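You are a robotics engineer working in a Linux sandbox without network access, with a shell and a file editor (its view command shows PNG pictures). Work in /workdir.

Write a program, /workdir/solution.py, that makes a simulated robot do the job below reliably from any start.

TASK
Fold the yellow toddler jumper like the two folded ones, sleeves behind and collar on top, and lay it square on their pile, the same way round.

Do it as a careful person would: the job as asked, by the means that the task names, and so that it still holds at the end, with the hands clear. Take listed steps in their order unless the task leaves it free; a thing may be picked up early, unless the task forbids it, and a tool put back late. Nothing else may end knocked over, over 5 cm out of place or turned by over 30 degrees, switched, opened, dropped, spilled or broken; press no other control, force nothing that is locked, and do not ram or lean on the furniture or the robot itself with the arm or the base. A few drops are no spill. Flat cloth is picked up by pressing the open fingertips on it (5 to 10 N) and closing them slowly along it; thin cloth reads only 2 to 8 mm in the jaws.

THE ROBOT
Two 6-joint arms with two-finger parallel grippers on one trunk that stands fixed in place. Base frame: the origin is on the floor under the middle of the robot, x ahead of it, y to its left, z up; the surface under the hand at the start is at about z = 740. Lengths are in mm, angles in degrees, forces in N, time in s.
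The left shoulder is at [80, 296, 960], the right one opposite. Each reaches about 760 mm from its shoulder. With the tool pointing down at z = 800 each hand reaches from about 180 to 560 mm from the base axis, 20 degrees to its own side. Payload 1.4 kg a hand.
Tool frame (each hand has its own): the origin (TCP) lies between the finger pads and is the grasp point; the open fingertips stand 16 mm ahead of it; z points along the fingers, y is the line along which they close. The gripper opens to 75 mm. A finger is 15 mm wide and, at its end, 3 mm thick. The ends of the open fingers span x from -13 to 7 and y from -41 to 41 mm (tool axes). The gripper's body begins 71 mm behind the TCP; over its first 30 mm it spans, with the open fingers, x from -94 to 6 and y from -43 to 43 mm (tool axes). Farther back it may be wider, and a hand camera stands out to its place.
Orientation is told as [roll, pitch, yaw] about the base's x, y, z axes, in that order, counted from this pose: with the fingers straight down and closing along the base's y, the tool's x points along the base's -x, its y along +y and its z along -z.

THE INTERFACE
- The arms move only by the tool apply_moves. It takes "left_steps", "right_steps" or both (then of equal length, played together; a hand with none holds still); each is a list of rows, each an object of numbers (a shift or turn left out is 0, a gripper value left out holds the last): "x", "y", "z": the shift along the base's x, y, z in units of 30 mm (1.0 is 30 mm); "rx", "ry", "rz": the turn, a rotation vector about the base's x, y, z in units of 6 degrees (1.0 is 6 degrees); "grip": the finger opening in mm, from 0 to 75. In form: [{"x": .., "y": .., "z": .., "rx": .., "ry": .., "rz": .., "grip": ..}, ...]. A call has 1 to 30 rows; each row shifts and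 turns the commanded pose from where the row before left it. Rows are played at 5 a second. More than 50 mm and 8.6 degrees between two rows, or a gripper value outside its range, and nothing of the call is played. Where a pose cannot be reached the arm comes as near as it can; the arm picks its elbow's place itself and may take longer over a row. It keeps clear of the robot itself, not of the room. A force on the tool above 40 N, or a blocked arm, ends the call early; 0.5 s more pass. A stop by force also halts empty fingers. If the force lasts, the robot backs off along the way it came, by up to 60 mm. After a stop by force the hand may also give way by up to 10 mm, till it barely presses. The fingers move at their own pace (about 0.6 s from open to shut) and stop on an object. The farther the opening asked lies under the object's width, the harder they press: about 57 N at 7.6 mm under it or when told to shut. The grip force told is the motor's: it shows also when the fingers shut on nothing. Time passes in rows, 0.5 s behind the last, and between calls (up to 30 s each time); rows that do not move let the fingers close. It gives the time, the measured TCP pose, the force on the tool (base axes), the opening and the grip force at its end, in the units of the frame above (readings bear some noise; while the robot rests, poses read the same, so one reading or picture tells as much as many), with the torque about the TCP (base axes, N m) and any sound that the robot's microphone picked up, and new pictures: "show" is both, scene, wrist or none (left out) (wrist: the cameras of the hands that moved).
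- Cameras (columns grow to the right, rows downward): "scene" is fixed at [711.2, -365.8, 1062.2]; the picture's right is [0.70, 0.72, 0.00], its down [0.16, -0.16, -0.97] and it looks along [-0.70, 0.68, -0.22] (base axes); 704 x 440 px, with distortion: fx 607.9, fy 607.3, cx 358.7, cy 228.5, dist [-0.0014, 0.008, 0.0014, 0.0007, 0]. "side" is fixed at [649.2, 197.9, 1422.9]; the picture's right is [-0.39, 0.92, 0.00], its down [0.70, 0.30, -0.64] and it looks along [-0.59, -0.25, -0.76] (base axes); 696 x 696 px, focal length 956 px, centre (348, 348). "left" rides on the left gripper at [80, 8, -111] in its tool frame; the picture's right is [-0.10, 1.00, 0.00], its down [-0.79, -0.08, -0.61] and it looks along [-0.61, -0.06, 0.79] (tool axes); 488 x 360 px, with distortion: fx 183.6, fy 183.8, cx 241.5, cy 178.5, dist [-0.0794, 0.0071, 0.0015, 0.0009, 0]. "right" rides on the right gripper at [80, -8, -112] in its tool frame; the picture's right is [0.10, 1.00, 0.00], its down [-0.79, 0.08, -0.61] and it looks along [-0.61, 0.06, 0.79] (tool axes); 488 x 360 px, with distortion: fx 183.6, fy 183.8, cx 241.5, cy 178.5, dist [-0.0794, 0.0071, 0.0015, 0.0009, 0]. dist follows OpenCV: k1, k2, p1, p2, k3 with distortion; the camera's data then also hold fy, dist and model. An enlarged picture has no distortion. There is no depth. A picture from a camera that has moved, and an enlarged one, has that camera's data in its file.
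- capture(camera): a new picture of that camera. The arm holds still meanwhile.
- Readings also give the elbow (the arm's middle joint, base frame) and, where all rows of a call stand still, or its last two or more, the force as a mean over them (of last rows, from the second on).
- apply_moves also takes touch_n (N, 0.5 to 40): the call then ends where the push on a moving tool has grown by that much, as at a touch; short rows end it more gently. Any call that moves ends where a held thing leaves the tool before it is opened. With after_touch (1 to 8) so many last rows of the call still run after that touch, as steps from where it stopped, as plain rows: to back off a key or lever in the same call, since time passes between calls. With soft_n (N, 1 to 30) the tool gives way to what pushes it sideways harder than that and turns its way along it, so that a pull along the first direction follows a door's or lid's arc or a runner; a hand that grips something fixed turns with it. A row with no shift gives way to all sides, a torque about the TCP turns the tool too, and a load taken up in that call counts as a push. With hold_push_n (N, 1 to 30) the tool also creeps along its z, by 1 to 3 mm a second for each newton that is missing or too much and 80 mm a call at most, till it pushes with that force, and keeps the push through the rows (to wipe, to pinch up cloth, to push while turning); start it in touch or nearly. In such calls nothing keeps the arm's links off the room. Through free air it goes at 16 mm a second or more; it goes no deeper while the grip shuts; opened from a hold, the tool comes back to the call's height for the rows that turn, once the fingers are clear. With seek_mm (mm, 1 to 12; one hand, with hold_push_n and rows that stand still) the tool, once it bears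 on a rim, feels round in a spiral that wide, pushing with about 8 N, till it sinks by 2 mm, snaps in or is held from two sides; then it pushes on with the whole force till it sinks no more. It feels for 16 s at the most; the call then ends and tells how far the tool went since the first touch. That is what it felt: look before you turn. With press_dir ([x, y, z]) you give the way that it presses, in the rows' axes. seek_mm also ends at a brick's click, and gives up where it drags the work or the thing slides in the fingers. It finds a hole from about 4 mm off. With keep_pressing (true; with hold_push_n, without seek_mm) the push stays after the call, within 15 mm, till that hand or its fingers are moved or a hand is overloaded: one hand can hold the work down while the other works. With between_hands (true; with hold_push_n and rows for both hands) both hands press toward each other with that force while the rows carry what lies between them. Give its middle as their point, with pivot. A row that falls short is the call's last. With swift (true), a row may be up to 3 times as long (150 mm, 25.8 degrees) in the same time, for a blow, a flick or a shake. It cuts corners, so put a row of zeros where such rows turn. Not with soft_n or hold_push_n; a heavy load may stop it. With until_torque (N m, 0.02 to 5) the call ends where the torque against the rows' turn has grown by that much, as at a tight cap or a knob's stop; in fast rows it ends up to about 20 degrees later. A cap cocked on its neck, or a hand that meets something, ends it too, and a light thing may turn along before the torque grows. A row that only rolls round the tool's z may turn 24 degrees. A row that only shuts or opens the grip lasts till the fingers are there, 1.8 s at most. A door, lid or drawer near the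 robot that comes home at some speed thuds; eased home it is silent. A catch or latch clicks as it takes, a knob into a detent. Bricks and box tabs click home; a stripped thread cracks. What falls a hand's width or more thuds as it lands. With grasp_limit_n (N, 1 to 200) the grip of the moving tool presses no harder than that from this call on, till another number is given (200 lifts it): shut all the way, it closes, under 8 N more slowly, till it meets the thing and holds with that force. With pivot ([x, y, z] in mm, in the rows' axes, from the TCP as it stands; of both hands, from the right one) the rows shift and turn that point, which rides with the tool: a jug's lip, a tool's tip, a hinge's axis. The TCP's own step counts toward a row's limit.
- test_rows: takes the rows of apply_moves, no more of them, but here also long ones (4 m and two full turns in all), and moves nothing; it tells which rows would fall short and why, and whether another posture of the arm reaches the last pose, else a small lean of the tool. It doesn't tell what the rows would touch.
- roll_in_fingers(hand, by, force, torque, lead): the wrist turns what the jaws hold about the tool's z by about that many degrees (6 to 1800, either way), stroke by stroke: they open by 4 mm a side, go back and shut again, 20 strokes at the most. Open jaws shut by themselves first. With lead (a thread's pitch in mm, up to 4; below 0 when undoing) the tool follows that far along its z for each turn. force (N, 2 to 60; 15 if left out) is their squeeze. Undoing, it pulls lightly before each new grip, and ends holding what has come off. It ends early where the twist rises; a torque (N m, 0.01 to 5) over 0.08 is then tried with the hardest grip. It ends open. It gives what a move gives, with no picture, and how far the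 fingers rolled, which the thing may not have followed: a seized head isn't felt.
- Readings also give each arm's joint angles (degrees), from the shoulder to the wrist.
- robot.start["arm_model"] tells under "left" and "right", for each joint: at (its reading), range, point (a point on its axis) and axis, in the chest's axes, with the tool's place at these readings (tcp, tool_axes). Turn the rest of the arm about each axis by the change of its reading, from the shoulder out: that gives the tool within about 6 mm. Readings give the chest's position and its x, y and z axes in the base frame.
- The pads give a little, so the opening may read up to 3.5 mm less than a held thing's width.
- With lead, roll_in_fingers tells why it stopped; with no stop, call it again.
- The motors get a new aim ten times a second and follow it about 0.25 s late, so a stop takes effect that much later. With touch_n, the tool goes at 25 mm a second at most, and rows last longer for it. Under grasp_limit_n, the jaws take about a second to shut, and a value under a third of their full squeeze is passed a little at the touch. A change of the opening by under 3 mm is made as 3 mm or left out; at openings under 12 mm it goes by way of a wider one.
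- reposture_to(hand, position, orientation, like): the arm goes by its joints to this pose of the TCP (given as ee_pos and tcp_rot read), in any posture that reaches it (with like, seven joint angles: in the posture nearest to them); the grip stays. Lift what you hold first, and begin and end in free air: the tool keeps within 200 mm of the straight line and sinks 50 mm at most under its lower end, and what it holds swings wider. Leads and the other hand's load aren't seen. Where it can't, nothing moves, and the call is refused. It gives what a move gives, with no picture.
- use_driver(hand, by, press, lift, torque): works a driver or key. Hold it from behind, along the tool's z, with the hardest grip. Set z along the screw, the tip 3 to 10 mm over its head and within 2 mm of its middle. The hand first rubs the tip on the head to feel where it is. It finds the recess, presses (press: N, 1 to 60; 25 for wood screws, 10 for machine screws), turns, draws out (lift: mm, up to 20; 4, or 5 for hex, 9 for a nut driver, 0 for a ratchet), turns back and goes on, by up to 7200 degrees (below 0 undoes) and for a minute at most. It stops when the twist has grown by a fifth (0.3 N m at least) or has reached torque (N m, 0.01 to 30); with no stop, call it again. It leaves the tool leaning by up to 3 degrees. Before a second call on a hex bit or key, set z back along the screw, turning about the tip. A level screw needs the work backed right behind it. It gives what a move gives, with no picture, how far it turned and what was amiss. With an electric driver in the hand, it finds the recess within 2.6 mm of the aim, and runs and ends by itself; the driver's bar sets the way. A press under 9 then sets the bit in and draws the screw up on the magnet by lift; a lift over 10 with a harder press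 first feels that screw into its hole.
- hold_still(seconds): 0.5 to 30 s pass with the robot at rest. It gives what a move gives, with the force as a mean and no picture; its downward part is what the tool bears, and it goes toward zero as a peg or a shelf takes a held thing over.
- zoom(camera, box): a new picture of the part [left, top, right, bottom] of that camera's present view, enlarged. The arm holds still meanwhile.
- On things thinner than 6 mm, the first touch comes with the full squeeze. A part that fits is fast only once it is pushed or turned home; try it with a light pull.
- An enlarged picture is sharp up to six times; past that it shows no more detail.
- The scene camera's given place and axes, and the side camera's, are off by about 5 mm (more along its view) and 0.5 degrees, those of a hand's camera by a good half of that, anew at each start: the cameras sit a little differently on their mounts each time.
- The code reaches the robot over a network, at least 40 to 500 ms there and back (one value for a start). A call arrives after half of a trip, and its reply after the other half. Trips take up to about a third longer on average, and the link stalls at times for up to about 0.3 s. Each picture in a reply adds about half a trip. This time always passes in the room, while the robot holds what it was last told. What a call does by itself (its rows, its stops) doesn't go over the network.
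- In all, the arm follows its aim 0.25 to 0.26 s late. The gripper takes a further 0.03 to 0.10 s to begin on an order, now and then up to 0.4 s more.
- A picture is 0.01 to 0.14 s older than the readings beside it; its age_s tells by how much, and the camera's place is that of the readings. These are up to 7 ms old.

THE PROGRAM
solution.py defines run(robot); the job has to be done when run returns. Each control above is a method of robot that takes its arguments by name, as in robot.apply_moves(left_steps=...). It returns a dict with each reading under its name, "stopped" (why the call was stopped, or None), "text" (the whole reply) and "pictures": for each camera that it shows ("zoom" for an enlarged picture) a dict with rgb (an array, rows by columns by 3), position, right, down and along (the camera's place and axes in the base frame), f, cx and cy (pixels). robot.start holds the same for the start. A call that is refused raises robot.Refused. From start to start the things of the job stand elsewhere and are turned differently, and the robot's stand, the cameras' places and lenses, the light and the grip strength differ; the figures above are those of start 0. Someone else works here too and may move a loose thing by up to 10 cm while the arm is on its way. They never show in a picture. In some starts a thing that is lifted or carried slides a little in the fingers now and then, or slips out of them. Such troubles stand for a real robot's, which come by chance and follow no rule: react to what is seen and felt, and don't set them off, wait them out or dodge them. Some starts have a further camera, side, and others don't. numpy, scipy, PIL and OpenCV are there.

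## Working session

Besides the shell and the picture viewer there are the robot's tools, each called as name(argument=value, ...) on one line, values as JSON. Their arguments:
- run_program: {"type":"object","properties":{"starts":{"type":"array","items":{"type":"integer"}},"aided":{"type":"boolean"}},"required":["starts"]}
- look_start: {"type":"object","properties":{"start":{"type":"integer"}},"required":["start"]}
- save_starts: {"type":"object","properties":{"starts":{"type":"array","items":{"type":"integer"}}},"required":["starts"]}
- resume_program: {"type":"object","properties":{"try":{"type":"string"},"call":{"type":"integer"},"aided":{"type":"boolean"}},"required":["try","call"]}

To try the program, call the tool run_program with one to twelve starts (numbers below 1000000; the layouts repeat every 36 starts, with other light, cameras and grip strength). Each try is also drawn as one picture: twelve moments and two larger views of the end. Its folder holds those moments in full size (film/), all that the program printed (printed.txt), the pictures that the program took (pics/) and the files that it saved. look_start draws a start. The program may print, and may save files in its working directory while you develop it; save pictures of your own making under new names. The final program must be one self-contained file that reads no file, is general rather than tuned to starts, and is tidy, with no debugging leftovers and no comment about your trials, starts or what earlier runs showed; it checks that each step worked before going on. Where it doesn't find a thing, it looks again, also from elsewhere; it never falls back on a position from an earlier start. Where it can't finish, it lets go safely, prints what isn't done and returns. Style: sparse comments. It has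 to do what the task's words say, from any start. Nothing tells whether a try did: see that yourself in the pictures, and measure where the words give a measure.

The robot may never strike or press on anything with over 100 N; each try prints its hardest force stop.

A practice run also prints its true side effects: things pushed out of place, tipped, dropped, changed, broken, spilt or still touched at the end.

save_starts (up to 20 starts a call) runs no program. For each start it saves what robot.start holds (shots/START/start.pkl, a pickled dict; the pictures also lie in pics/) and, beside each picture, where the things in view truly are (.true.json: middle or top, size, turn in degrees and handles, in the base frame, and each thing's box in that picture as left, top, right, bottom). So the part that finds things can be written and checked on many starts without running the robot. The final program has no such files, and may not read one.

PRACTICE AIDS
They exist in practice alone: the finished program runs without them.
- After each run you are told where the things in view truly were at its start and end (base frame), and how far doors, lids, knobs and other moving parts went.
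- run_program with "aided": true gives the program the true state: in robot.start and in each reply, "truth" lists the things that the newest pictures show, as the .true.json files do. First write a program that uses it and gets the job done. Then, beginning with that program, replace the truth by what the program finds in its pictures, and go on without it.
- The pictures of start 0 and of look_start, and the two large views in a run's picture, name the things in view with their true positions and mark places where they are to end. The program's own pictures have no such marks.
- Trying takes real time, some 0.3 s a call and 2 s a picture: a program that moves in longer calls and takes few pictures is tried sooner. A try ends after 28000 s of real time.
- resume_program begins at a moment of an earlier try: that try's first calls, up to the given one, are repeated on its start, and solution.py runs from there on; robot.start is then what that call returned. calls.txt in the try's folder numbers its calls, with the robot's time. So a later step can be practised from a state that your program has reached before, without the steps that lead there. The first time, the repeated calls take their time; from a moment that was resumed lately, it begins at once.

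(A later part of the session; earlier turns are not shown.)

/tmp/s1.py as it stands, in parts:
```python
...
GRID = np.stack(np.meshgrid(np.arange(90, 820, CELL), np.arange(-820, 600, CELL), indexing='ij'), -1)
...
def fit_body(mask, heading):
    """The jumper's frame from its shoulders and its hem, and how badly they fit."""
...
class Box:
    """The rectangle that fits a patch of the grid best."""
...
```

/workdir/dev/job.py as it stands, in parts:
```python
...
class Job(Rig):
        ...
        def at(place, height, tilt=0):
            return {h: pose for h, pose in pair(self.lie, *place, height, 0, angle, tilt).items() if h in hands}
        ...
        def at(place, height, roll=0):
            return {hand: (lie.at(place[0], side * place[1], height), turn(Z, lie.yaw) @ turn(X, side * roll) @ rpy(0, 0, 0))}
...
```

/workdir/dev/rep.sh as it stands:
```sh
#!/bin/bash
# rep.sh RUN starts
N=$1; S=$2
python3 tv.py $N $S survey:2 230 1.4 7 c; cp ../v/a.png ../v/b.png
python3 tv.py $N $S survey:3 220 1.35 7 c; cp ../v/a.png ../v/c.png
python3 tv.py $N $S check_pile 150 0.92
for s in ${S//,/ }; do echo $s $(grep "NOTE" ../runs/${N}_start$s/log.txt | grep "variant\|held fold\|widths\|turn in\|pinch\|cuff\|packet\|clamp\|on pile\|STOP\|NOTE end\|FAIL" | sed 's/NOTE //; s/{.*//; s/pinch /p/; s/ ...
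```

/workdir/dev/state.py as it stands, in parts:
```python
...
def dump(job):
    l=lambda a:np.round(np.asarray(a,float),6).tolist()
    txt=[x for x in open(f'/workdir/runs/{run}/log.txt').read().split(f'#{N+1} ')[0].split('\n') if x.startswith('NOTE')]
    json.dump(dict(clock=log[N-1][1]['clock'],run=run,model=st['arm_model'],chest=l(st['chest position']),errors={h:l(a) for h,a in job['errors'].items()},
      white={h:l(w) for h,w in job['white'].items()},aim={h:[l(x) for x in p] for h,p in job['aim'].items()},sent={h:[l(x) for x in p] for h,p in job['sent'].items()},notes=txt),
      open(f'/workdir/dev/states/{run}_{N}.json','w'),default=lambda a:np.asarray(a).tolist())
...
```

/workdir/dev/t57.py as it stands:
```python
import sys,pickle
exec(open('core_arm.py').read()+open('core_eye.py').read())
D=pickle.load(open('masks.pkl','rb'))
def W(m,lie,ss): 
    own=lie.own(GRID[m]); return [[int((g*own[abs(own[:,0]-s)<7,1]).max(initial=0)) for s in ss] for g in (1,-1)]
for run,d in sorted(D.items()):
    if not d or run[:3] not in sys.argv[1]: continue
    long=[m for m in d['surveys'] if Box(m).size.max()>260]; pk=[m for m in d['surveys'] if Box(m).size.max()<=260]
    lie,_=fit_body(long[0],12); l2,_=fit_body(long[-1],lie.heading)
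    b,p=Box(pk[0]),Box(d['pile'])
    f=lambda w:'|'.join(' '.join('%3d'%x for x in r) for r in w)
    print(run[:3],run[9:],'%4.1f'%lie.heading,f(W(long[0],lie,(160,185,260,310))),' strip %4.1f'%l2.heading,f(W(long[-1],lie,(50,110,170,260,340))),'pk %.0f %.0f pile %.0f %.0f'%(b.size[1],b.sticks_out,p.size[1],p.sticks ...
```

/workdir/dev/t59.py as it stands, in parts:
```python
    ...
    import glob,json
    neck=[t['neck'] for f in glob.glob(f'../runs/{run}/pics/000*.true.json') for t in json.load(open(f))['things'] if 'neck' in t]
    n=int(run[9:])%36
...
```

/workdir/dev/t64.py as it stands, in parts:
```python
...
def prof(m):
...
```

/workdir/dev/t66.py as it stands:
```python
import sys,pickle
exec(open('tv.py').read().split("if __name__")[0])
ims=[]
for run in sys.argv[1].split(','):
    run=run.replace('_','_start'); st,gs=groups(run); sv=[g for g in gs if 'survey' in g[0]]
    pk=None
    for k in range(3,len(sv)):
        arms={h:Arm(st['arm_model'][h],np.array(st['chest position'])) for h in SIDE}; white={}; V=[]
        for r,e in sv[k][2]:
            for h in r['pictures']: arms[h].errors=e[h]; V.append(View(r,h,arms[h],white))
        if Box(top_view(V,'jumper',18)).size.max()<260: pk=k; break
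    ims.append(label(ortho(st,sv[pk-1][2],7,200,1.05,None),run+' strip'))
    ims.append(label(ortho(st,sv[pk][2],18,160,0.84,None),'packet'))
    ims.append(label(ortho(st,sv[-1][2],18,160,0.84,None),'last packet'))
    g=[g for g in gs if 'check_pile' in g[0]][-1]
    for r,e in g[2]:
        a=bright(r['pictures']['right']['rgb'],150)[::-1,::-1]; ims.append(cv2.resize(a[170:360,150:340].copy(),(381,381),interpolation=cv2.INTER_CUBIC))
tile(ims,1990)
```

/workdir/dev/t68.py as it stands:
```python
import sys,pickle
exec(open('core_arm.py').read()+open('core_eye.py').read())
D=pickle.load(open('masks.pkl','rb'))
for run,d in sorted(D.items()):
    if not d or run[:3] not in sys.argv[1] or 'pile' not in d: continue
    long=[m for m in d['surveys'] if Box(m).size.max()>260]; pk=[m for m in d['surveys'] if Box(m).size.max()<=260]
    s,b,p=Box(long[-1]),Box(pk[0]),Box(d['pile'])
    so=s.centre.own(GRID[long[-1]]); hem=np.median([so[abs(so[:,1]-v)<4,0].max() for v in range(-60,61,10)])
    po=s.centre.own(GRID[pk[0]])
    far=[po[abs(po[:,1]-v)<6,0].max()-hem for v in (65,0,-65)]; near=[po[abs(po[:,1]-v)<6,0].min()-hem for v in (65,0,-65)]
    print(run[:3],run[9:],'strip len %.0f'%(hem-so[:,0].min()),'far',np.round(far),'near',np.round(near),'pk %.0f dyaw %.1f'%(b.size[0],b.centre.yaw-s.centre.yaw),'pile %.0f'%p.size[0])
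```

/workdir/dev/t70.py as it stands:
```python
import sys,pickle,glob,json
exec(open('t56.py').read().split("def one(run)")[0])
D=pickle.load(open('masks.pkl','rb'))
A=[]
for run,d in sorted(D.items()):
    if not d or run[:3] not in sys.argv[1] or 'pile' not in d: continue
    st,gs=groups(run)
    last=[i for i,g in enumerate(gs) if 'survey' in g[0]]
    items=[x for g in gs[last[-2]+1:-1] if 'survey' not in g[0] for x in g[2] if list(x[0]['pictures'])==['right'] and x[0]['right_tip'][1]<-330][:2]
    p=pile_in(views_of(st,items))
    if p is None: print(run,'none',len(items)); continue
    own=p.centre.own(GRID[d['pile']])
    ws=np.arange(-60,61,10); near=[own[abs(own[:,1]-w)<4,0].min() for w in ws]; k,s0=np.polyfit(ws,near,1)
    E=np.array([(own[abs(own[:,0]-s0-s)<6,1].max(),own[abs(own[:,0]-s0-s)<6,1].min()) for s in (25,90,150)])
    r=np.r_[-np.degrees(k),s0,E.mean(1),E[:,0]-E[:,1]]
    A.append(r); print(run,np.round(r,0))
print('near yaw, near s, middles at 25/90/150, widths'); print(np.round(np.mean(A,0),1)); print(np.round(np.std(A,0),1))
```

run_program(starts=[540,541,542,543,544,545,546,547,548,549,550,551])

```text
start 540: the program ran to its end; ended at 319 s after 125 calls; force stops 0; side effects: none; picture: runs/044_start540/film.png
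truly, at the start (base frame, mm): yellow toddler jumper middle [359.0, 101.0, 742.0], its own corners (two of the hem, then the upper outer ends) [[259.0, 454.0, 746.0], [257.0, -252.0, 746.0], [500.0, -64.0, 741.0], [501.0, 265.0, 741.0]], the middle of its top edge [542.0, 100.0, 742.0], 100% lying open; folded toddler jumper middle [302.0, -454.0, 778.0], turned -89.0 degrees; folded toddler jumper middle [296.0, -447.0, 753.0], turned -91.0 degrees
truly, at the end (base frame, mm): yellow toddler jumper middle [281.0, -445.0, 803.0], its own corners (two of the hem, then the upper outer ends) [[317.0, -396.0, 798.0], [307.0, -465.0, 797.0], [363.0, -491.0, 799.0], [358.0, -392.0, 800.0]], the middle of its top edge [387.0, -452.0, 793.0], 24% lying open; folded toddler jumper middle [302.0, -454.0, 778.0], turned -89.0 degrees; folded toddler jumper middle [296.0, -447.0, 753.0], turned -91.0 degrees; green muslin middle [358.0, -751.0, 758.0], its own corners [[346.0, -754.0, 741.0], [320.0, -832.0, 741.0], [426.0, -805.0, 741.0], [457.0, -673.0, 741.0]], 29% lying open
turn_over was cut short: the fingers closed on nothing
The fold measures 187 x 202 mm, and its edges lie within 14 mm of those of the pile.
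The jumper lies folded on the pile.

start 541: the program ran to its end; ended at 276 s after 127 calls; force stops 0; side effects: none; picture: runs/044_start541/film.png
truly, at the start (base frame, mm): yellow toddler jumper middle [442.0, 12.0, 742.0], its own corners (two of the hem, then the upper outer ends) [[362.0, 371.0, 746.0], [320.0, -334.0, 746.0], [574.0, -160.0, 741.0], [593.0, 168.0, 741.0]], the middle of its top edge [625.0, 1.0, 742.0], 100% lying open; folded toddler jumper middle [352.0, -554.0, 778.0], turned -89.0 degrees; folded toddler jumper middle [346.0, -547.0, 753.0], turned -91.0 degrees
truly, at the end (base frame, mm): yellow toddler jumper middle [332.0, -550.0, 804.0], its own corners (two of the hem, then the upper outer ends) [[355.0, -530.0, 798.0], [349.0, -631.0, 805.0], [406.0, -579.0, 797.0], [405.0, -501.0, 800.0]], the middle of its top edge [429.0, -560.0, 798.0], 22% lying open; folded toddler jumper middle [352.0, -554.0, 778.0], turned -89.0 degrees; folded toddler jumper middle [346.0, -547.0, 753.0], turned -91.0 degrees; green muslin middle [408.0, -851.0, 758.0], its own corners [[396.0, -854.0, 741.0], [370.0, -932.0, 741.0], [476.0, -905.0, 741.0], [507.0, -773.0, 741.0]], 29% lying open
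The fold measures 183 x 184 mm, and its edges lie within 5 mm of those of the pile.
The jumper lies folded on the pile.

start 542: the program ran to its end; ended at 312 s after 121 calls; force stops 0; side effects: none; picture: runs/044_start542/film.png
truly, at the start (base frame, mm): yellow toddler jumper middle [430.0, 66.0, 742.0], its own corners (two of the hem, then the upper outer ends) [[313.0, 414.0, 746.0], [346.0, -291.0, 746.0], [579.0, -91.0, 741.0], [564.0, 237.0, 741.0]], the middle of its top edge [613.0, 75.0, 742.0], 100% lying open; folded toddler jumper middle [352.0, -504.0, 778.0], turned -89.0 degrees; folded toddler jumper middle [346.0, -497.0, 753.0], turned -91.0 degrees
truly, at the end (base frame, mm): yellow toddler jumper middle [332.0, -500.0, 804.0], its own corners (two of the hem, then the upper outer ends) [[377.0, -445.0, 802.0], [323.0, -581.0, 804.0], [418.0, -550.0, 803.0], [400.0, -464.0, 797.0]], the middle of its top edge [438.0, -493.0, 797.0], 23% lying open; folded toddler jumper middle [352.0, -504.0, 778.0], turned -89.0 degrees; folded toddler jumper middle [346.0, -497.0, 753.0], turned -91.0 degrees; green muslin middle [408.0, -801.0, 758.0], its own corners [[396.0, -804.0, 741.0], [370.0, -882.0, 741.0], [476.0, -855.0, 741.0], [507.0, -723.0, 741.0]], 29% lying open
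The fold measures 185 x 192 mm, and its edges lie within 7 mm of those of the pile.
The jumper lies folded on the pile.

start 543: the program ran to its end; ended at 294 s after 121 calls; force stops 0; side effects: none; picture: runs/044_start543/film.png
truly, at the start (base frame, mm): yellow toddler jumper middle [466.0, -47.0, 742.0], its own corners (two of the hem, then the upper outer ends) [[368.0, 307.0, 746.0], [363.0, -399.0, 746.0], [606.0, -212.0, 741.0], [609.0, 116.0, 741.0]], the middle of its top edge [649.0, -48.0, 742.0], 100% lying open; folded toddler jumper middle [352.0, -604.0, 778.0], turned -89.0 degrees; folded toddler jumper middle [346.0, -597.0, 753.0], turned -91.0 degrees
truly, at the end (base frame, mm): yellow toddler jumper middle [339.0, -602.0, 803.0], its own corners (two of the hem, then the upper outer ends) [[365.0, -538.0, 804.0], [376.0, -642.0, 796.0], [421.0, -661.0, 802.0], [415.0, -562.0, 801.0]], the middle of its top edge [443.0, -597.0, 790.0], 24% lying open; folded toddler jumper middle [351.0, -604.0, 778.0], turned -89.0 degrees; folded toddler jumper middle [346.0, -597.0, 753.0], turned -92.0 degrees; green muslin middle [408.0, -901.0, 758.0], its own corners [[396.0, -904.0, 741.0], [370.0, -982.0, 741.0], [476.0, -955.0, 741.0], [507.0, -823.0, 741.0]], 29% lying open
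The fold measures 191 x 202 mm, and its edges lie within 11 mm of those of the pile.
The jumper lies folded on the pile.

start 544: the program ran to its end; ended at 287 s after 121 calls; force stops 0; side effects: none; picture: runs/044_start544/film.png
truly, at the start (base frame, mm): yellow toddler jumper middle [441.0, 1.0, 742.0], its own corners (two of the hem, then the upper outer ends) [[350.0, 357.0, 746.0], [330.0, -349.0, 746.0], [578.0, -167.0, 741.0], [587.0, 161.0, 741.0]], the middle of its top edge [624.0, -4.0, 742.0], 100% lying open; folded toddler jumper middle [352.0, -554.0, 778.0], turned -89.0 degrees; folded toddler jumper middle [346.0, -547.0, 753.0], turned -91.0 degrees
truly, at the end (base frame, mm): yellow toddler jumper middle [334.0, -551.0, 804.0], its own corners (two of the hem, then the upper outer ends) [[308.0, -464.0, 806.0], [343.0, -628.0, 797.0], [421.0, -599.0, 798.0], [414.0, -508.0, 802.0]], the middle of its top edge [444.0, -548.0, 791.0], 25% lying open; folded toddler jumper middle [352.0, -554.0, 778.0], turned -89.0 degrees; folded toddler jumper middle [346.0, -547.0, 753.0], turned -91.0 degrees; green muslin middle [408.0, -851.0, 758.0], its own corners [[396.0, -854.0, 741.0], [370.0, -932.0, 741.0], [476.0, -905.0, 741.0], [507.0, -773.0, 741.0]], 29% lying open
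The fold measures 183 x 196 mm, and its edges lie within 7 mm of those of the pile.
The jumper lies folded on the pile.

start 545: the program ran to its end; ended at 247 s after 101 calls; force stops 0; side effects: none; picture: runs/044_start545/film.png
truly, at the start (base frame, mm): yellow toddler jumper middle [380.0, 68.0, 742.0], its own corners (two of the hem, then the upper outer ends) [[299.0, 426.0, 746.0], [260.0, -279.0, 746.0], [512.0, -104.0, 741.0], [531.0, 224.0, 741.0]], the middle of its top edge [563.0, 58.0, 742.0], 100% lying open; folded toddler jumper middle [302.0, -504.0, 778.0], turned -89.0 degrees; folded toddler jumper middle [296.0, -497.0, 753.0], turned -91.0 degrees
truly, at the end (base frame, mm): yellow toddler jumper middle [284.0, -505.0, 803.0], its own corners (two of the hem, then the upper outer ends) [[318.0, -465.0, 798.0], [329.0, -533.0, 799.0], [361.0, -570.0, 803.0], [366.0, -453.0, 800.0]], the middle of its top edge [388.0, -512.0, 789.0], 24% lying open; folded toddler jumper middle [295.0, -506.0, 778.0], turned -90.0 degrees; folded toddler jumper middle [291.0, -498.0, 753.0], turned -93.0 degrees; green muslin middle [358.0, -801.0, 758.0], its own corners [[346.0, -804.0, 741.0], [320.0, -882.0, 741.0], [426.0, -855.0, 741.0], [457.0, -723.0, 741.0]], 29% lying open
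The fold measures 182 x 200 mm, and its edges lie within 11 mm of those of the pile.
The jumper lies folded on the pile.

start 546: the program ran to its end; ended at 267 s after 112 calls; force stops 0; side effects: none; picture: runs/044_start546/film.png
truly, at the start (base frame, mm): yellow toddler jumper middle [463.0, -100.0, 742.0], its own corners (two of the hem, then the upper outer ends) [[362.0, 253.0, 746.0], [362.0, -453.0, 746.0], [605.0, -265.0, 741.0], [605.0, 64.0, 741.0]], the middle of its top edge [646.0, -100.0, 742.0], 100% lying open; folded toddler jumper middle [402.0, -604.0, 778.0], turned -89.0 degrees; folded toddler jumper middle [396.0, -597.0, 753.0], turned -91.0 degrees
truly, at the end (base frame, mm): yellow toddler jumper middle [384.0, -609.0, 804.0], its own corners (two of the hem, then the upper outer ends) [[408.0, -539.0, 802.0], [398.0, -690.0, 800.0], [437.0, -680.0, 798.0], [471.0, -577.0, 797.0]], the middle of its top edge [481.0, -632.0, 802.0], 23% lying open; folded toddler jumper middle [396.0, -606.0, 778.0], turned -90.0 degrees; folded toddler jumper middle [392.0, -599.0, 753.0], turned -93.0 degrees; green muslin middle [458.0, -901.0, 758.0], its own corners [[446.0, -904.0, 741.0], [420.0, -982.0, 741.0], [526.0, -955.0, 741.0], [557.0, -823.0, 741.0]], 29% lying open
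The fold measures 184 x 186 mm, and its edges lie within 7 mm of those of the pile.
The jumper lies folded on the pile.

start 547: the program ran to its end; ended at 294 s after 135 calls; force stops 0; side effects: none; picture: runs/044_start547/film.png
truly, at the start (base frame, mm): yellow toddler jumper middle [413.0, 50.0, 742.0], its own corners (two of the hem, then the upper outer ends) [[312.0, 403.0, 746.0], [312.0, -303.0, 746.0], [555.0, -115.0, 741.0], [555.0, 214.0, 741.0]], the middle of its top edge [596.0, 50.0, 742.0], 100% lying open; folded toddler jumper middle [352.0, -454.0, 778.0], turned -89.0 degrees; folded toddler jumper middle [346.0, -447.0, 753.0], turned -91.0 degrees
truly, at the end (base frame, mm): yellow toddler jumper middle [335.0, -450.0, 804.0], its own corners (two of the hem, then the upper outer ends) [[365.0, -387.0, 804.0], [382.0, -489.0, 796.0], [395.0, -503.0, 803.0], [406.0, -418.0, 796.0]], the middle of its top edge [432.0, -451.0, 799.0], 23% lying open; folded toddler jumper middle [352.0, -454.0, 778.0], turned -89.0 degrees; folded toddler jumper middle [346.0, -447.0, 753.0], turned -91.0 degrees; green muslin middle [408.0, -751.0, 758.0], its own corners [[396.0, -754.0, 741.0], [370.0, -832.0, 741.0], [476.0, -805.0, 741.0], [507.0, -673.0, 741.0]], 29% lying open
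clamp_fold was cut short: the fingers did not shut evenly on the fold
The fold measures 180 x 192 mm, and its edges lie within 5 mm of those of the pile.
The jumper lies folded on the pile.

start 548: the program ran to its end; ended at 244 s after 117 calls; force stops 0; side effects: none; picture: runs/044_start548/film.png
truly, at the start (base frame, mm): yellow toddler jumper middle [413.0, 0.0, 742.0], its own corners (two of the hem, then the upper outer ends) [[312.0, 353.0, 746.0], [312.0, -353.0, 746.0], [555.0, -165.0, 741.0], [555.0, 164.0, 741.0]], the middle of its top edge [596.0, 0.0, 742.0], 100% lying open; folded toddler jumper middle [352.0, -504.0, 778.0], turned -89.0 degrees; folded toddler jumper middle [346.0, -497.0, 753.0], turned -91.0 degrees
truly, at the end (base frame, mm): yellow toddler jumper middle [329.0, -505.0, 804.0], its own corners (two of the hem, then the upper outer ends) [[334.0, -438.0, 806.0], [355.0, -571.0, 799.0], [408.0, -546.0, 796.0], [395.0, -464.0, 801.0]], the middle of its top edge [435.0, -501.0, 793.0], 24% lying open; folded toddler jumper middle [352.0, -504.0, 778.0], turned -89.0 degrees; folded toddler jumper middle [346.0, -497.0, 753.0], turned -91.0 degrees; green muslin middle [408.0, -801.0, 758.0], its own corners [[396.0, -804.0, 741.0], [370.0, -882.0, 741.0], [476.0, -855.0, 741.0], [507.0, -723.0, 741.0]], 29% lying open
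The fold measures 183 x 205 mm, and its edges lie within 19 mm of those of the pile.
Gave up: laying it square on the pile did not work. Not done: laying it square on the pile

start 549: the program ran to its end; ended at 297 s after 136 calls; force stops 0; side effects: none; picture: runs/044_start549/film.png
truly, at the start (base frame, mm): yellow toddler jumper middle [363.0, -100.0, 742.0], its own corners (two of the hem, then the upper outer ends) [[262.0, 253.0, 746.0], [262.0, -453.0, 746.0], [505.0, -264.0, 741.0], [505.0, 64.0, 741.0]], the middle of its top edge [546.0, -100.0, 742.0], 100% lying open; folded toddler jumper middle [302.0, -604.0, 778.0], turned -89.0 degrees; folded toddler jumper middle [296.0, -597.0, 753.0], turned -91.0 degrees
truly, at the end (base frame, mm): yellow toddler jumper middle [290.0, -599.0, 804.0], its own corners (two of the hem, then the upper outer ends) [[331.0, -545.0, 803.0], [308.0, -667.0, 807.0], [372.0, -656.0, 803.0], [347.0, -548.0, 800.0]], the middle of its top edge [386.0, -590.0, 799.0], 24% lying open; folded toddler jumper middle [302.0, -604.0, 778.0], turned -89.0 degrees; folded toddler jumper middle [296.0, -597.0, 753.0], turned -91.0 degrees; green muslin middle [358.0, -901.0, 758.0], its own corners [[346.0, -904.0, 741.0], [320.0, -982.0, 741.0], [426.0, -955.0, 741.0], [457.0, -823.0, 741.0]], 29% lying open
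clamp_fold was cut short: the fingers did not shut evenly on the fold
The fold measures 184 x 199 mm, and its edges lie within 13 mm of those of the pile.
The jumper lies folded on the pile.

start 550: the program ran to its end; ended at 325 s after 143 calls; force stops 0; side effects: none; picture: runs/044_start550/film.png
truly, at the start (base frame, mm): yellow toddler jumper middle [463.0, -50.0, 742.0], its own corners (two of the hem, then the upper outer ends) [[362.0, 303.0, 746.0], [362.0, -403.0, 746.0], [605.0, -215.0, 741.0], [605.0, 114.0, 741.0]], the middle of its top edge [646.0, -50.0, 742.0], 100% lying open
truly, at the end (base frame, mm): yellow toddler jumper middle [387.0, -556.0, 804.0], its own corners (two of the hem, then the upper outer ends) [[419.0, -490.0, 804.0], [408.0, -625.0, 803.0], [470.0, -593.0, 804.0], [456.0, -509.0, 801.0]], the middle of its top edge [488.0, -548.0, 800.0], 22% lying open; folded toddler jumper middle [402.0, -554.0, 778.0], turned -89.0 degrees; folded toddler jumper middle [396.0, -547.0, 753.0], turned -91.0 degrees; green muslin middle [458.0, -851.0, 758.0], its own corners [[446.0, -854.0, 741.0], [420.0, -932.0, 741.0], [526.0, -905.0, 741.0], [557.0, -773.0, 741.0]], 29% lying open
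clamp_fold was cut short: the fingers did not shut evenly on the fold
The fold measures 186 x 188 mm, and its edges lie within 9 mm of those of the pile.
The jumper lies folded on the pile.

start 551: the program ran to its end; ended at 264 s after 133 calls; force stops 0; side effects: none; picture: runs/044_start551/film.png
truly, at the start (base frame, mm): yellow toddler jumper middle [363.0, 50.0, 742.0], its own corners (two of the hem, then the upper outer ends) [[262.0, 403.0, 746.0], [262.0, -303.0, 746.0], [505.0, -114.0, 741.0], [505.0, 214.0, 741.0]], the middle of its top edge [546.0, 50.0, 742.0], 100% lying open; folded toddler jumper middle [302.0, -454.0, 778.0], turned -89.0 degrees; folded toddler jumper middle [296.0, -447.0, 753.0], turned -91.0 degrees
truly, at the end (base frame, mm): yellow toddler jumper middle [282.0, -454.0, 804.0], its own corners (two of the hem, then the upper outer ends) [[291.0, -380.0, 804.0], [309.0, -507.0, 805.0], [367.0, -500.0, 803.0], [356.0, -414.0, 802.0]], the middle of its top edge [391.0, -455.0, 792.0], 23% lying open; folded toddler jumper middle [301.0, -454.0, 778.0], turned -89.0 degrees; folded toddler jumper middle [295.0, -447.0, 753.0], turned -91.0 degrees; green muslin middle [358.0, -751.0, 758.0], its own corners [[346.0, -754.0, 741.0], [320.0, -832.0, 741.0], [426.0, -805.0, 741.0], [457.0, -673.0, 741.0]], 29% lying open
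clamp_fold was cut short: the fingers did not shut evenly on the fold
The fold measures 187 x 185 mm, and its edges lie within 6 mm of those of the pile.
The jumper lies folded on the pile.
```

save_starts(starts=[540,541,542,543,544,545,546,547,548,549,550,551])

```text
shots/540: start.pkl, pics/000_scene.true.json, pics/000_right.true.json, pics/000_left.true.json, pics/000_side.true.json
shots/541: start.pkl, pics/000_scene.true.json, pics/000_right.true.json, pics/000_left.true.json, pics/000_side.true.json
shots/542: start.pkl, pics/000_scene.true.json, pics/000_right.true.json, pics/000_left.true.json, pics/000_side.true.json
shots/543: start.pkl, pics/000_scene.true.json, pics/000_right.true.json, pics/000_left.true.json, pics/000_side.true.json
shots/544: start.pkl, pics/000_scene.true.json, pics/000_right.true.json, pics/000_left.true.json, pics/000_side.true.json
shots/545: start.pkl, pics/000_scene.true.json, pics/000_right.true.json, pics/000_left.true.json, pics/000_side.true.json
shots/546: start.pkl, pics/000_scene.true.json, pics/000_right.true.json, pics/000_left.true.json, pics/000_side.true.json
shots/547: start.pkl, pics/000_scene.true.json, pics/000_right.true.json, pics/000_left.true.json, pics/000_side.true.json
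shots/548: start.pkl, pics/000_scene.true.json, pics/000_right.true.json, pics/000_left.true.json, pics/000_side.true.json
shots/549: start.pkl, pics/000_scene.true.json, pics/000_right.true.json, pics/000_left.true.json, pics/000_side.true.json
shots/550: start.pkl, pics/000_scene.true.json, pics/000_right.true.json, pics/000_left.true.json, pics/000_side.true.json
shots/551: start.pkl, pics/000_scene.true.json, pics/000_right.true.json, pics/000_left.true.json, pics/000_side.true.json
```

```bash
cd /workdir/dev; S=540,541,542,543,544,545,546,547,548,549,550,551; python3 relog.py 044 $S; ./rep.sh 044 $S >/dev/null 2>&1; python3 t56.py 044; python3 t57.py 044; python3 t68.py 044
```

```text
540 [546.8  95.4 179.7] 0.7 42
541 [634.    3.6 176.7] 0.9 43
542 [617.5  74.2 182.5] 0.8 42
543 [651.6 -50.2 179.4] 0.8 42
544 [627.5  -3.5 178.6] 0.8 42
545 [566.4  55.8 176.6] 0.8 34
546 [ 645.8 -101.9  179.7] 0.9 38
547 [601.8  49.8 180.4] 1.0 46
548 [600.8   1.1 180.1] 0.7 38
549 [548.7 -97.9 180.3] 0.7 46
550 [648.8 -54.2 179.7] 0.8 47
551 [550.9  50.2 179.8] 0.8 42
044 540  7.8 249 250 220 189|179 171 151 133  strip 13.1   0  21  21  39  45| 57 150 146 140 140 pk 195 11 pile 187 10
044 541  9.4 195 190 167 145|191 192 201 179  strip 10.7  83  82  83  89  93| 83  83  85  85  90 pk 188 10 pile 178 9
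044 542 11.9 193 198 172 156|205 212 194 180  strip 11.9  83  81  79  84  91| 92  89  88  85  81 pk 187 9 pile 181 7
044 543 10.8 201 210 184 169|183 184 161 150  strip 10.3  96  86  86  87  86| 84  83  83  87  91 pk 189 9 pile 185 14
044 544 11.3 199 211 193 183|184 193 181 165  strip 10.7  82  80  82  85  85| 88  87  87  90  96 pk 193 8 pile 189 5
044 545 12.1 195 202 180 161|197 204 183 167  strip 11.7  94  86  86  85  90| 88  86  84  86  90 pk 191 8 pile 189 7
044 546  9.6 207 208 184 175|202 203 178 165  strip 10.3  87  81  82  80  77| 94  87  82  84  84 pk 182 10 pile 180 9
044 547 10.7 212 222 202 184|190 196 174 155  strip  9.9  91  88  88  88  96| 83  81  81  82  84 pk 188 8 pile 182 7
044 548 13.1 207 214 194 174|197 201 189 172  strip 13.0  83  81  82  85  93| 94  91  89  87  91 pk 192 9 pile 185 17
044 549 10.7 192 200 194 178|206 209 184 165  strip  9.7  89  86  86  90  95| 88  84  78  82  87 pk 192 7 pile 189 6
044 550 11.2 189 196 176 166|197 206 191 179  strip 11.2  91  81  80  81  85| 89  86  85  84  83 pk 182 8 pile 180 9
044 551 11.4 198 204 178 164|192 198 180 168  strip 12.0  94  83  81  86  88| 92  86  85  83  79 pk 183 9 pile 179 9
044 540 strip len 360 far [19. 19. 23.] near [-152. -155. -157.] pk 176 dyaw -2.0 pile 176
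044 541 strip len 364 far [17. 14. 14.] near [-158. -157. -158.] pk 173 dyaw 0.3 pile 171
044 542 strip len 365 far [27. 28. 27.] near [-158. -154. -150.] pk 179 dyaw 3.2 pile 175
044 543 strip len 367 far [30. 23. 20.] near [-157. -156. -153.] pk 178 dyaw 1.1 pile 175
044 544 strip len 361 far [34. 31. 32.] near [-154. -152. -148.] pk 181 dyaw 3.1 pile 175
044 545 strip len 364 far [22. 22. 19.] near [-154. -156. -156.] pk 177 dyaw -0.5 pile 171
044 546 strip len 367 far [30. 15. 15.] near [-153. -155. -158.] pk 174 dyaw -3.4 pile 171
044 547 strip len 365 far [15.  8.  6.] near [-154. -156. -159.] pk 167 dyaw -2.5 pile 170
044 548 strip len 367 far [25. 21. 23.] near [-160. -156. -154.] pk 178 dyaw 2.3 pile 173
044 549 strip len 364 far [20. 15. 19.] near [-155. -156. -158.] pk 173 dyaw 0.0 pile 174
044 550 strip len 369 far [19. 15. 13.] near [-162. -160. -159.] pk 174 dyaw 1.7 pile 173
044 551 strip len 367 far [28. 24. 17.] near [-155. -154. -155.] pk 177 dyaw 0.9 pile 175
```

View /workdir/v/a.png

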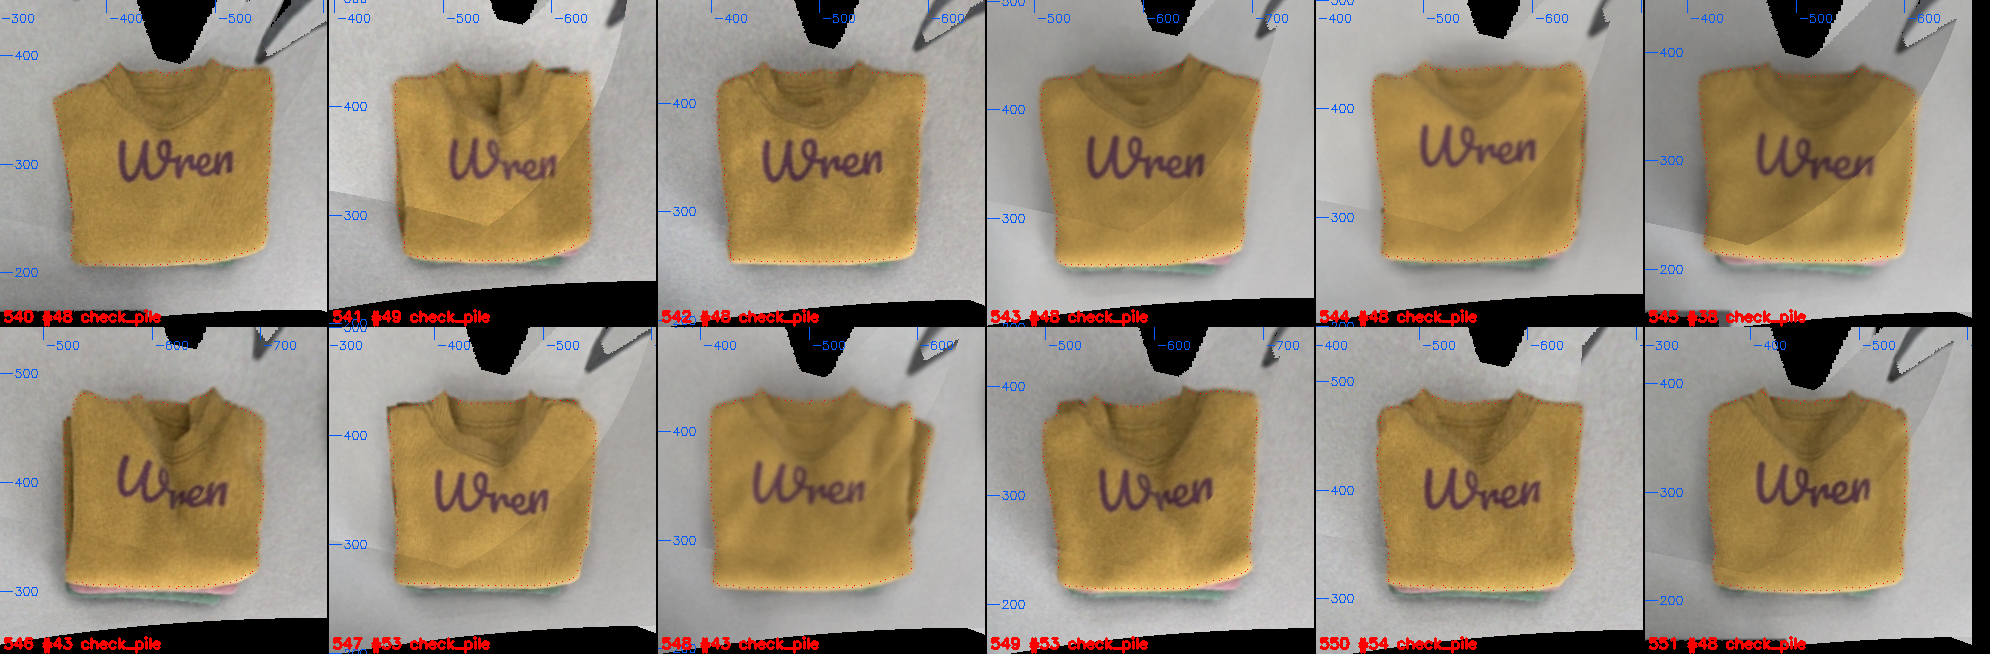

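```bash
cd /workdir/dev; python3 t66.py 044_548,044_546,044_541,044_547
```

```text
(no output)
```

View /workdir/v/a.png

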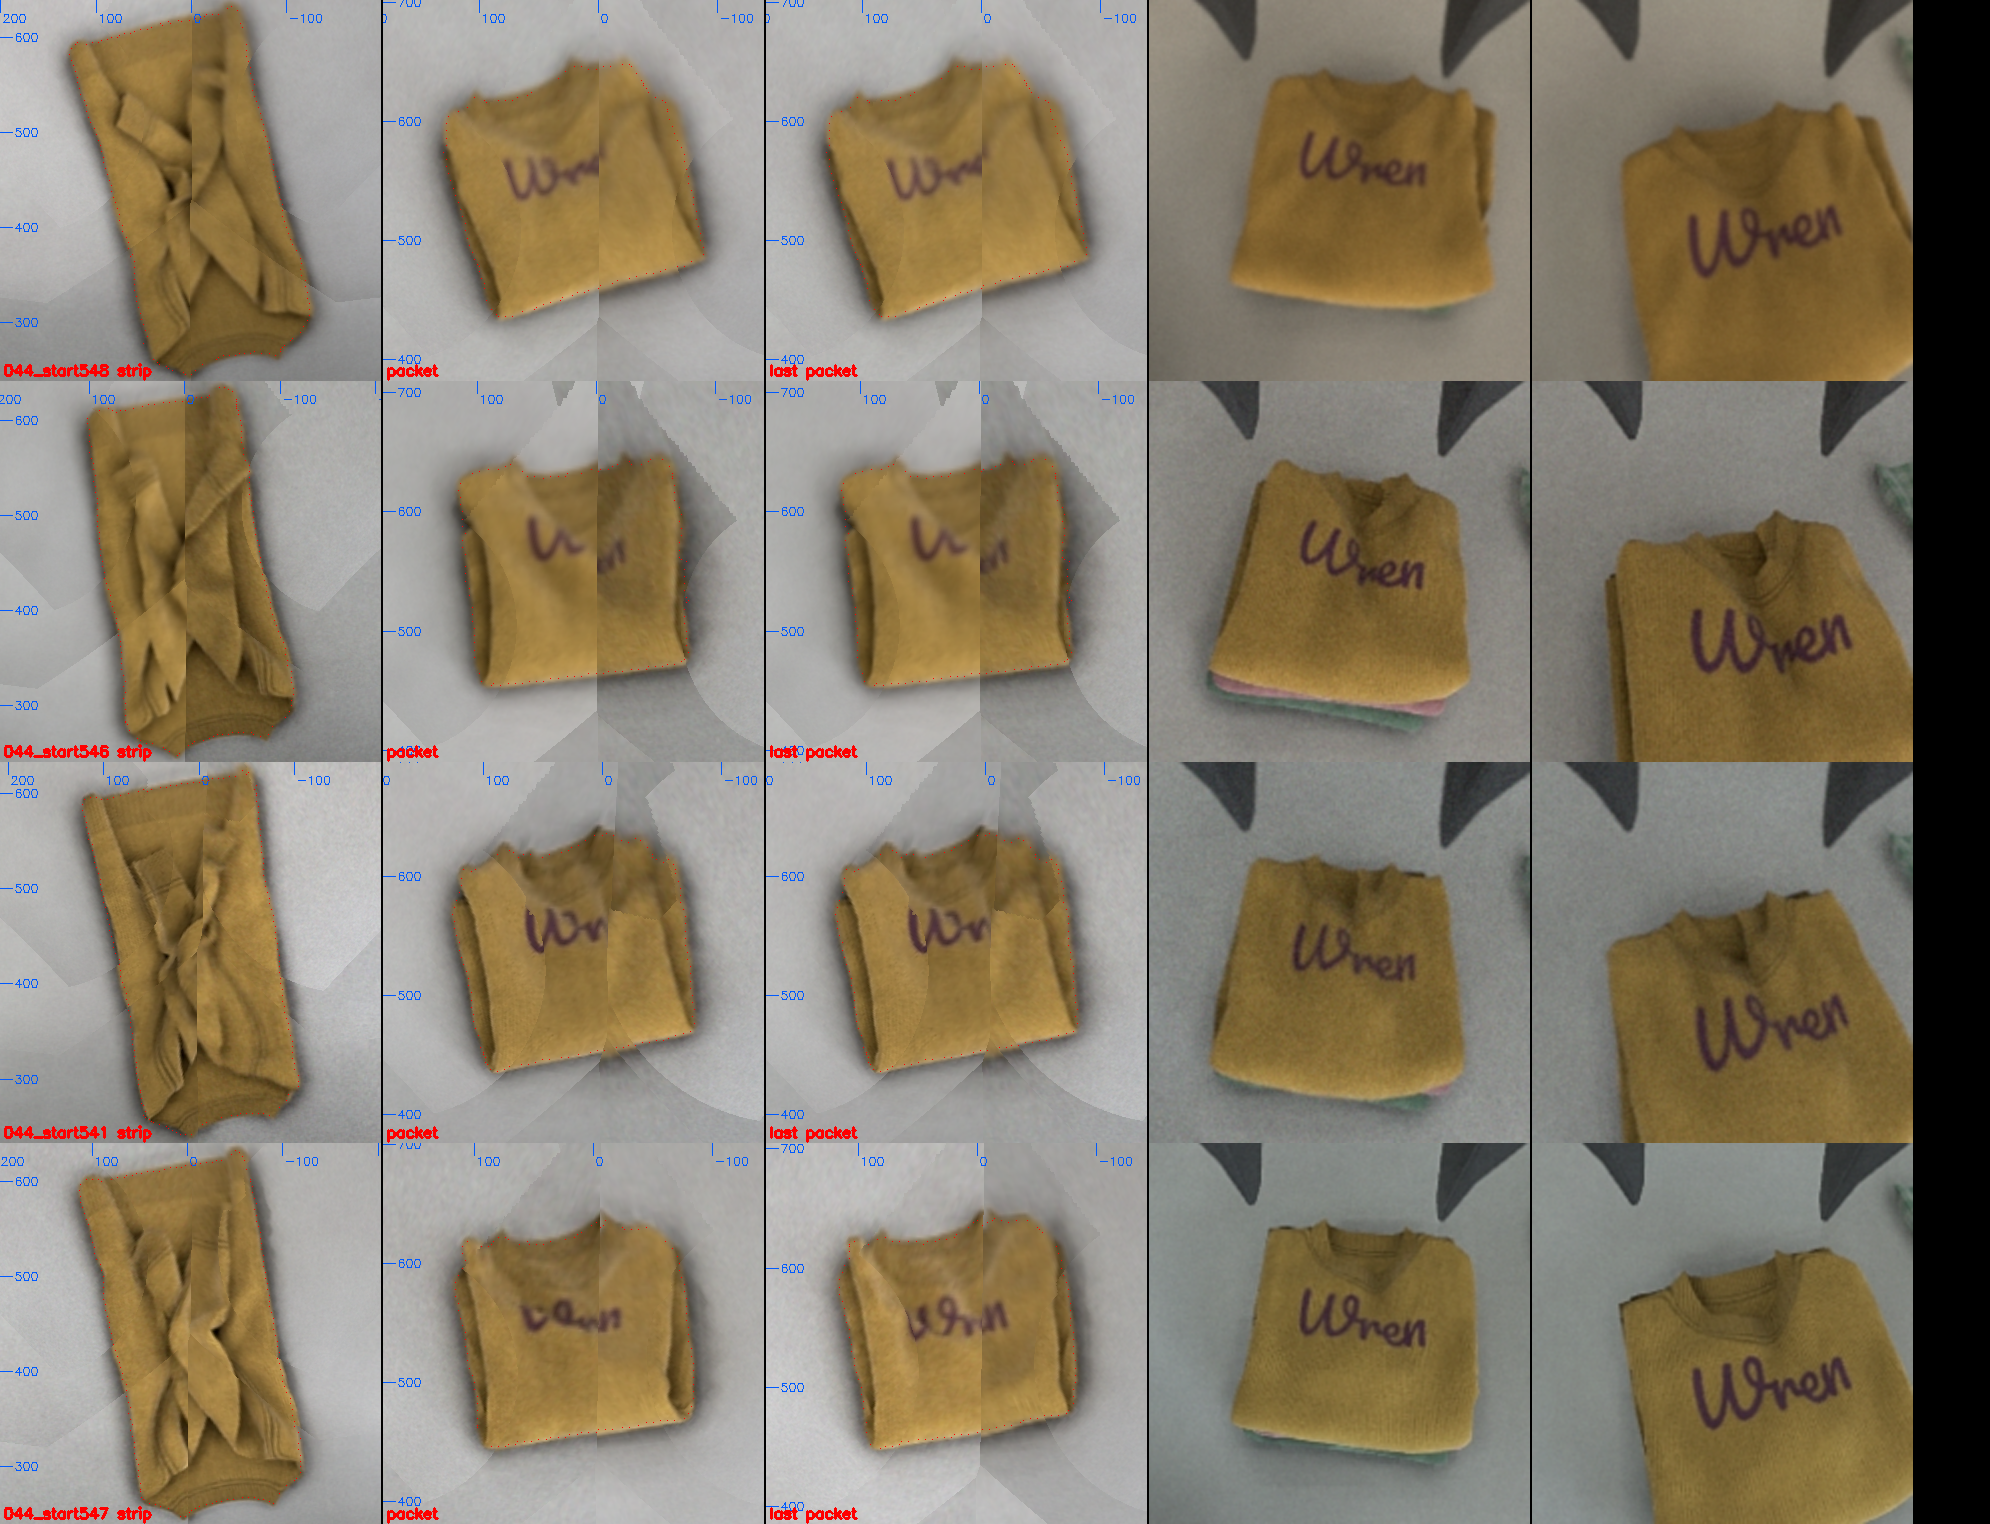

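```bash
cd /workdir/dev; python3 t70.py 044 | tail -15; cat > t71.py <<'EOF'
import sys,pickle
exec(open('t64.py').read().split("A=[]")[0])
def E(m,lie,g,s,span=7):
    own=lie.own(GRID[m]); return (g*own[abs(own[:,0]-s)<span,1]).max(initial=0)
R=[];N=[]
for run,d in sorted(D.items()):
    if not d or run[:3] not in sys.argv[1] or 'pile' not in d: continue
    long=[m for m in d['surveys'] if Box(m).size.max()>260]; pk=[m for m in d['surveys'] if Box(m).size.max()<=260]
    if not pk: continue
    m=long[-1]; s=Box(m); lie,_=fit_body(m,s.centre.yaw)
    a,b=prof(pk[0]),prof(d['pile'])
    if not 66<b[8]<100 or run=='037_start511': continue
    so=s.centre.own(GRID[m]); hem=np.median([so[abs(so[:,1]-v)<4,0].max() for v in range(-60,61,10)])
    po=s.centre.own(GRID[pk[0]]); ws=np.arange(-60,61,10); k=np.polyfit(ws,[po[abs(po[:,1]-v)<4,0].min() for v in ws],1)[0]
    collar=s.centre.own(lie.at(0,0))[1]
    far=[po[abs(po[:,1]-v)<6,0].max()-hem for v in (65,-65)]
    f=dict(y=b[6],collar=collar,axis=lie.heading-s.centre.yaw,dyaw=Box(pk[0]).centre.yaw-s.centre.yaw,near=-np.degrees(k),pcol=a[6] if 66<a[8]<92 else np.nan,farlr=far[0]-far[1],pkw=Box(pk[0]).centre.own(s.centre.at(90,0))[1],
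           shw=E(m,lie,1,50)+E(m,lie,-1,50),midw=E(m,lie,1,170)+E(m,lie,-1,170),midlr=E(m,lie,1,170)-E(m,lie,-1,170),hemlr=E(m,lie,1,340)-E(m,lie,-1,340),yaw=s.centre.yaw,out=Box(d['pile']).sticks_out,tips=b[8])
    R.append(list(f.values())); N.append(run)
R=np.array(R); keys=list(f); pickle.dump((N,keys,R),open('reg.pkl','wb'))
print(len(R))
for i,k in enumerate(keys):
    ok=np.isfinite(R[:,i]); c=np.corrcoef(R[ok,0],R[ok,i])[0,1]; print('%7s mean %6.1f sd %5.1f corr %5.2f slope %5.2f  corr out %5.2f'%(k,R[ok,i].mean(),R[ok,i].std(),c,np.polyfit(R[ok,i],R[ok,0],1)[0],np.corrcoef(R[ok,-2],R[ok,i])[0,1]))
for n in sorted({x[:3] for x in N}): sel=[x[:3]==n for x in N]; print(n,sum(sel),np.round(np.nanmean(R[sel],0),1))
EOF
python3 t71.py 035,036,037,039,040,042,044
```

```text
044_start540 [  2. -91.   1.   1.   4. 178. 188. 200.]
044_start541 [  2. -89.   2.   4.   4. 174. 178. 180.]
044_start542 [  1. -90.   3.   5.   3. 172. 180. 190.]
044_start543 [  3. -86.  -1.  -0.  -2. 172. 186. 200.]
044_start544 [  2. -87.   4.   1.   1. 176. 188. 194.]
044_start545 [ -2. -89.   2.  -5.  -3. 182. 190. 198.]
044_start546 [  0. -86.  -6.  -7.  -6. 176. 182. 180.]
044_start547 [ -1. -87.   5.   1.   2. 172. 182. 188.]
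044_start548 [  1. -90.   1.  -2.  -6. 182. 192. 198.]
044_start549 [  2. -84.   4.   4.   5. 176. 188. 196.]
044_start550 [ -1. -84.  -1.   3.  -0. 170. 178. 184.]
044_start551 [  0. -88.  -2.  -2.  -3. 174. 182. 182.]
near yaw, near s, middles at 25/90/150, widths
[  0.9 -87.6   1.2   0.2  -0.  175.4 184.6 190.9]
[1.5 2.2 2.8 3.5 3.7 3.7 4.6 7.5]
69
      y mean   -3.6 sd   6.4 corr  1.00 slope  1.00  corr out -0.13
 collar mean    0.5 sd   4.5 corr  0.63 slope  0.89  corr out -0.05
   axis mean   -0.6 sd   1.1 corr -0.31 slope -1.81  corr out  0.18
   dyaw mean    1.1 sd   2.0 corr -0.05 slope -0.17  corr out  0.06
   near mean    0.9 sd   2.0 corr -0.11 slope -0.35  corr out  0.04
   pcol mean   10.5 sd   5.0 corr  0.54 slope  0.72  corr out -0.07
  farlr mean    1.1 sd   6.4 corr  0.34 slope  0.34  corr out -0.01
    pkw mean   -1.3 sd   2.0 corr -0.05 slope -0.18  corr out -0.02
    shw mean  181.7 sd   7.7 corr  0.07 slope  0.06  corr out -0.02
   midw mean  170.2 sd   4.8 corr  0.10 slope  0.13  corr out  0.07
  midlr mean    2.1 sd   8.5 corr -0.47 slope -0.35  corr out -0.08
  hemlr mean    7.0 sd  11.0 corr -0.15 slope -0.09  corr out -0.17
    yaw mean   11.7 sd   1.7 corr  0.39 slope  1.46  corr out -0.02
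    out mean    8.2 sd   2.0 corr -0.13 slope -0.40  corr out  1.00
   tips mean   84.9 sd   5.1 corr  0.03 slope  0.03  corr out -0.09
035 12 [ -0.8   1.6  -0.7   0.2  -0.   13.1   3.3  -1.3 185.  172.7   0.7   4.5
  11.5   7.9  85.8]
036 11 [ -3.7   1.1  -0.8   0.8   1.    9.1   2.6  -0.9 188.2 172.    2.5   8.6
  11.8   7.8  84.7]
037 11 [ -4.1   1.2  -0.6   1.1   0.8   8.2  -1.2  -1.6 184.9 170.9  -0.5   5.8
  12.    7.6  85.6]
040 12 [ -6.    0.3  -0.6   2.2   1.8  11.   -1.1  -1.5 175.3 167.3   2.    8.7
  11.4   8.1  85.2]
042 11 [ -7.1  -1.4  -0.8   2.2   1.5  10.2  -2.1  -0.8 179.8 169.6   6.1  10.4
  11.8   8.7  84.4]
044 12 [ -0.4   0.2  -0.4   0.4   0.2  11.2   4.9  -1.5 177.6 169.    1.9   4.2
  11.6   9.1  83.7]
```

```bash
cd /workdir/dev; grep -H "clamp" ../runs/03[3-9]_start*/log.txt | grep NOTE | sed 's#../runs/##; s#/log.txt:##; s/NOTE//' | cut -c1-110 | paste - - | head -50; grep -n "clamp" devwrap.py vary.py | head; cat vary.py | head -40
```

```text
033_start130 clamp 8.7	033_start131 clamp 9.0
033_start132 clamp 8.6	033_start133 clamp 9.2
033_start134 clamp 9.0	033_start136 clamp 8.6
033_start137 STOP clamp_fold Stopped('the fingers did not shut evenly on the fold')	033_start137 clamp 8.4
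033_start138 STOP clamp_fold Stopped('the fingers did not shut evenly on the fold')	033_start138 clamp 8.1
033_start140 STOP clamp_fold Stopped('the fingers did not shut evenly on the fold')	033_start140 clamp 7.4
033_start141 clamp 8.2	033_start142 clamp 9.0
033_start143 STOP clamp_fold Stopped('the fingers did not shut evenly on the fold')	033_start143 clamp 7.1
034_start144 clamp 8.7	034_start145 clamp 7.5
034_start146 clamp 7.6	034_start147 clamp 7.8
034_start148 clamp 8.3	034_start149 clamp 9.4
034_start150 clamp 9.9	034_start151 clamp 8.2
034_start153 clamp 7.8	034_start154 clamp 8.1
034_start172 STOP clamp_fold Stopped('the fingers did not shut evenly on the fold')	034_start172 clamp 8.2
034_start176 clamp 8.5	035_start155 clamp 8.7
035_start156 clamp 7.8	035_start157 clamp 8.2
035_start158 clamp 8.4	035_start159 clamp 8.1
035_start160 clamp 9.9	035_start161 STOP clamp_fold Stopped('the fingers did not shut evenly on the fold')
035_start161 clamp 8.2	035_start162 clamp 7.4
035_start163 clamp 7.9	035_start164 clamp 8.0
035_start180 STOP clamp_fold Stopped('the fingers did not shut evenly on the fold')	035_start180 clamp 8.6
035_start186 STOP clamp_fold Stopped('the fingers did not shut evenly on the fold')	035_start186 clamp 8.7
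036_start165 clamp 8.5	036_start166 clamp 9.5
036_start167 clamp 8.5	036_start168 clamp 8.4
036_start169 STOP clamp_fold Stopped('the fingers did not shut evenly on the fold')	036_start169 clamp 8.3
036_start170 STOP clamp_fold Stopped('the fingers did not shut evenly on the fold')	036_start170 clamp 7.6
036_start173 clamp 8.6	036_start174 clamp 8.7
036_start175 clamp 8.3	036_start177 STOP clamp_fold Stopped('the fingers did not shut evenly on the fold')
036_start177 clamp 7.5	036_start178 clamp 7.6
036_start179 clamp 8.4	
devwrap.py:70:watch(Job, 'clamp_fold', lambda j: note('packet', show(Box(j.mask))), lambda j, o: note('clamp', j.state['right_grip_width']))


def vary(start):
    plain = Job.look
    def do(self, *stations, **k):
        views = plain(self, *stations, **k)
        f = sys._getframe(1)
        if f.f_code.co_name == 'turn_in':
            L = f.f_locals
            fold = L['lie'].own(edge_points(views, 'jumper', 8)) * (1, L['side'])
            prof = [np.median(w) if len(w := fold[(abs(fold[:, 0] - s) < 12) & (fold[:, 1] > 40), 1]) else 0 for s in (80, 104, 128, 152, 176, 200, 224)]
            fold = fold[(abs(fold[:, 0] - max(L['s'] - 15, 80)) < 45) & (fold[:, 1] > 40), 1]
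            note('held fold', np.round(np.percentile(fold, 10), 1) if len(fold) else 0)
        return views
    Job.look = do
```

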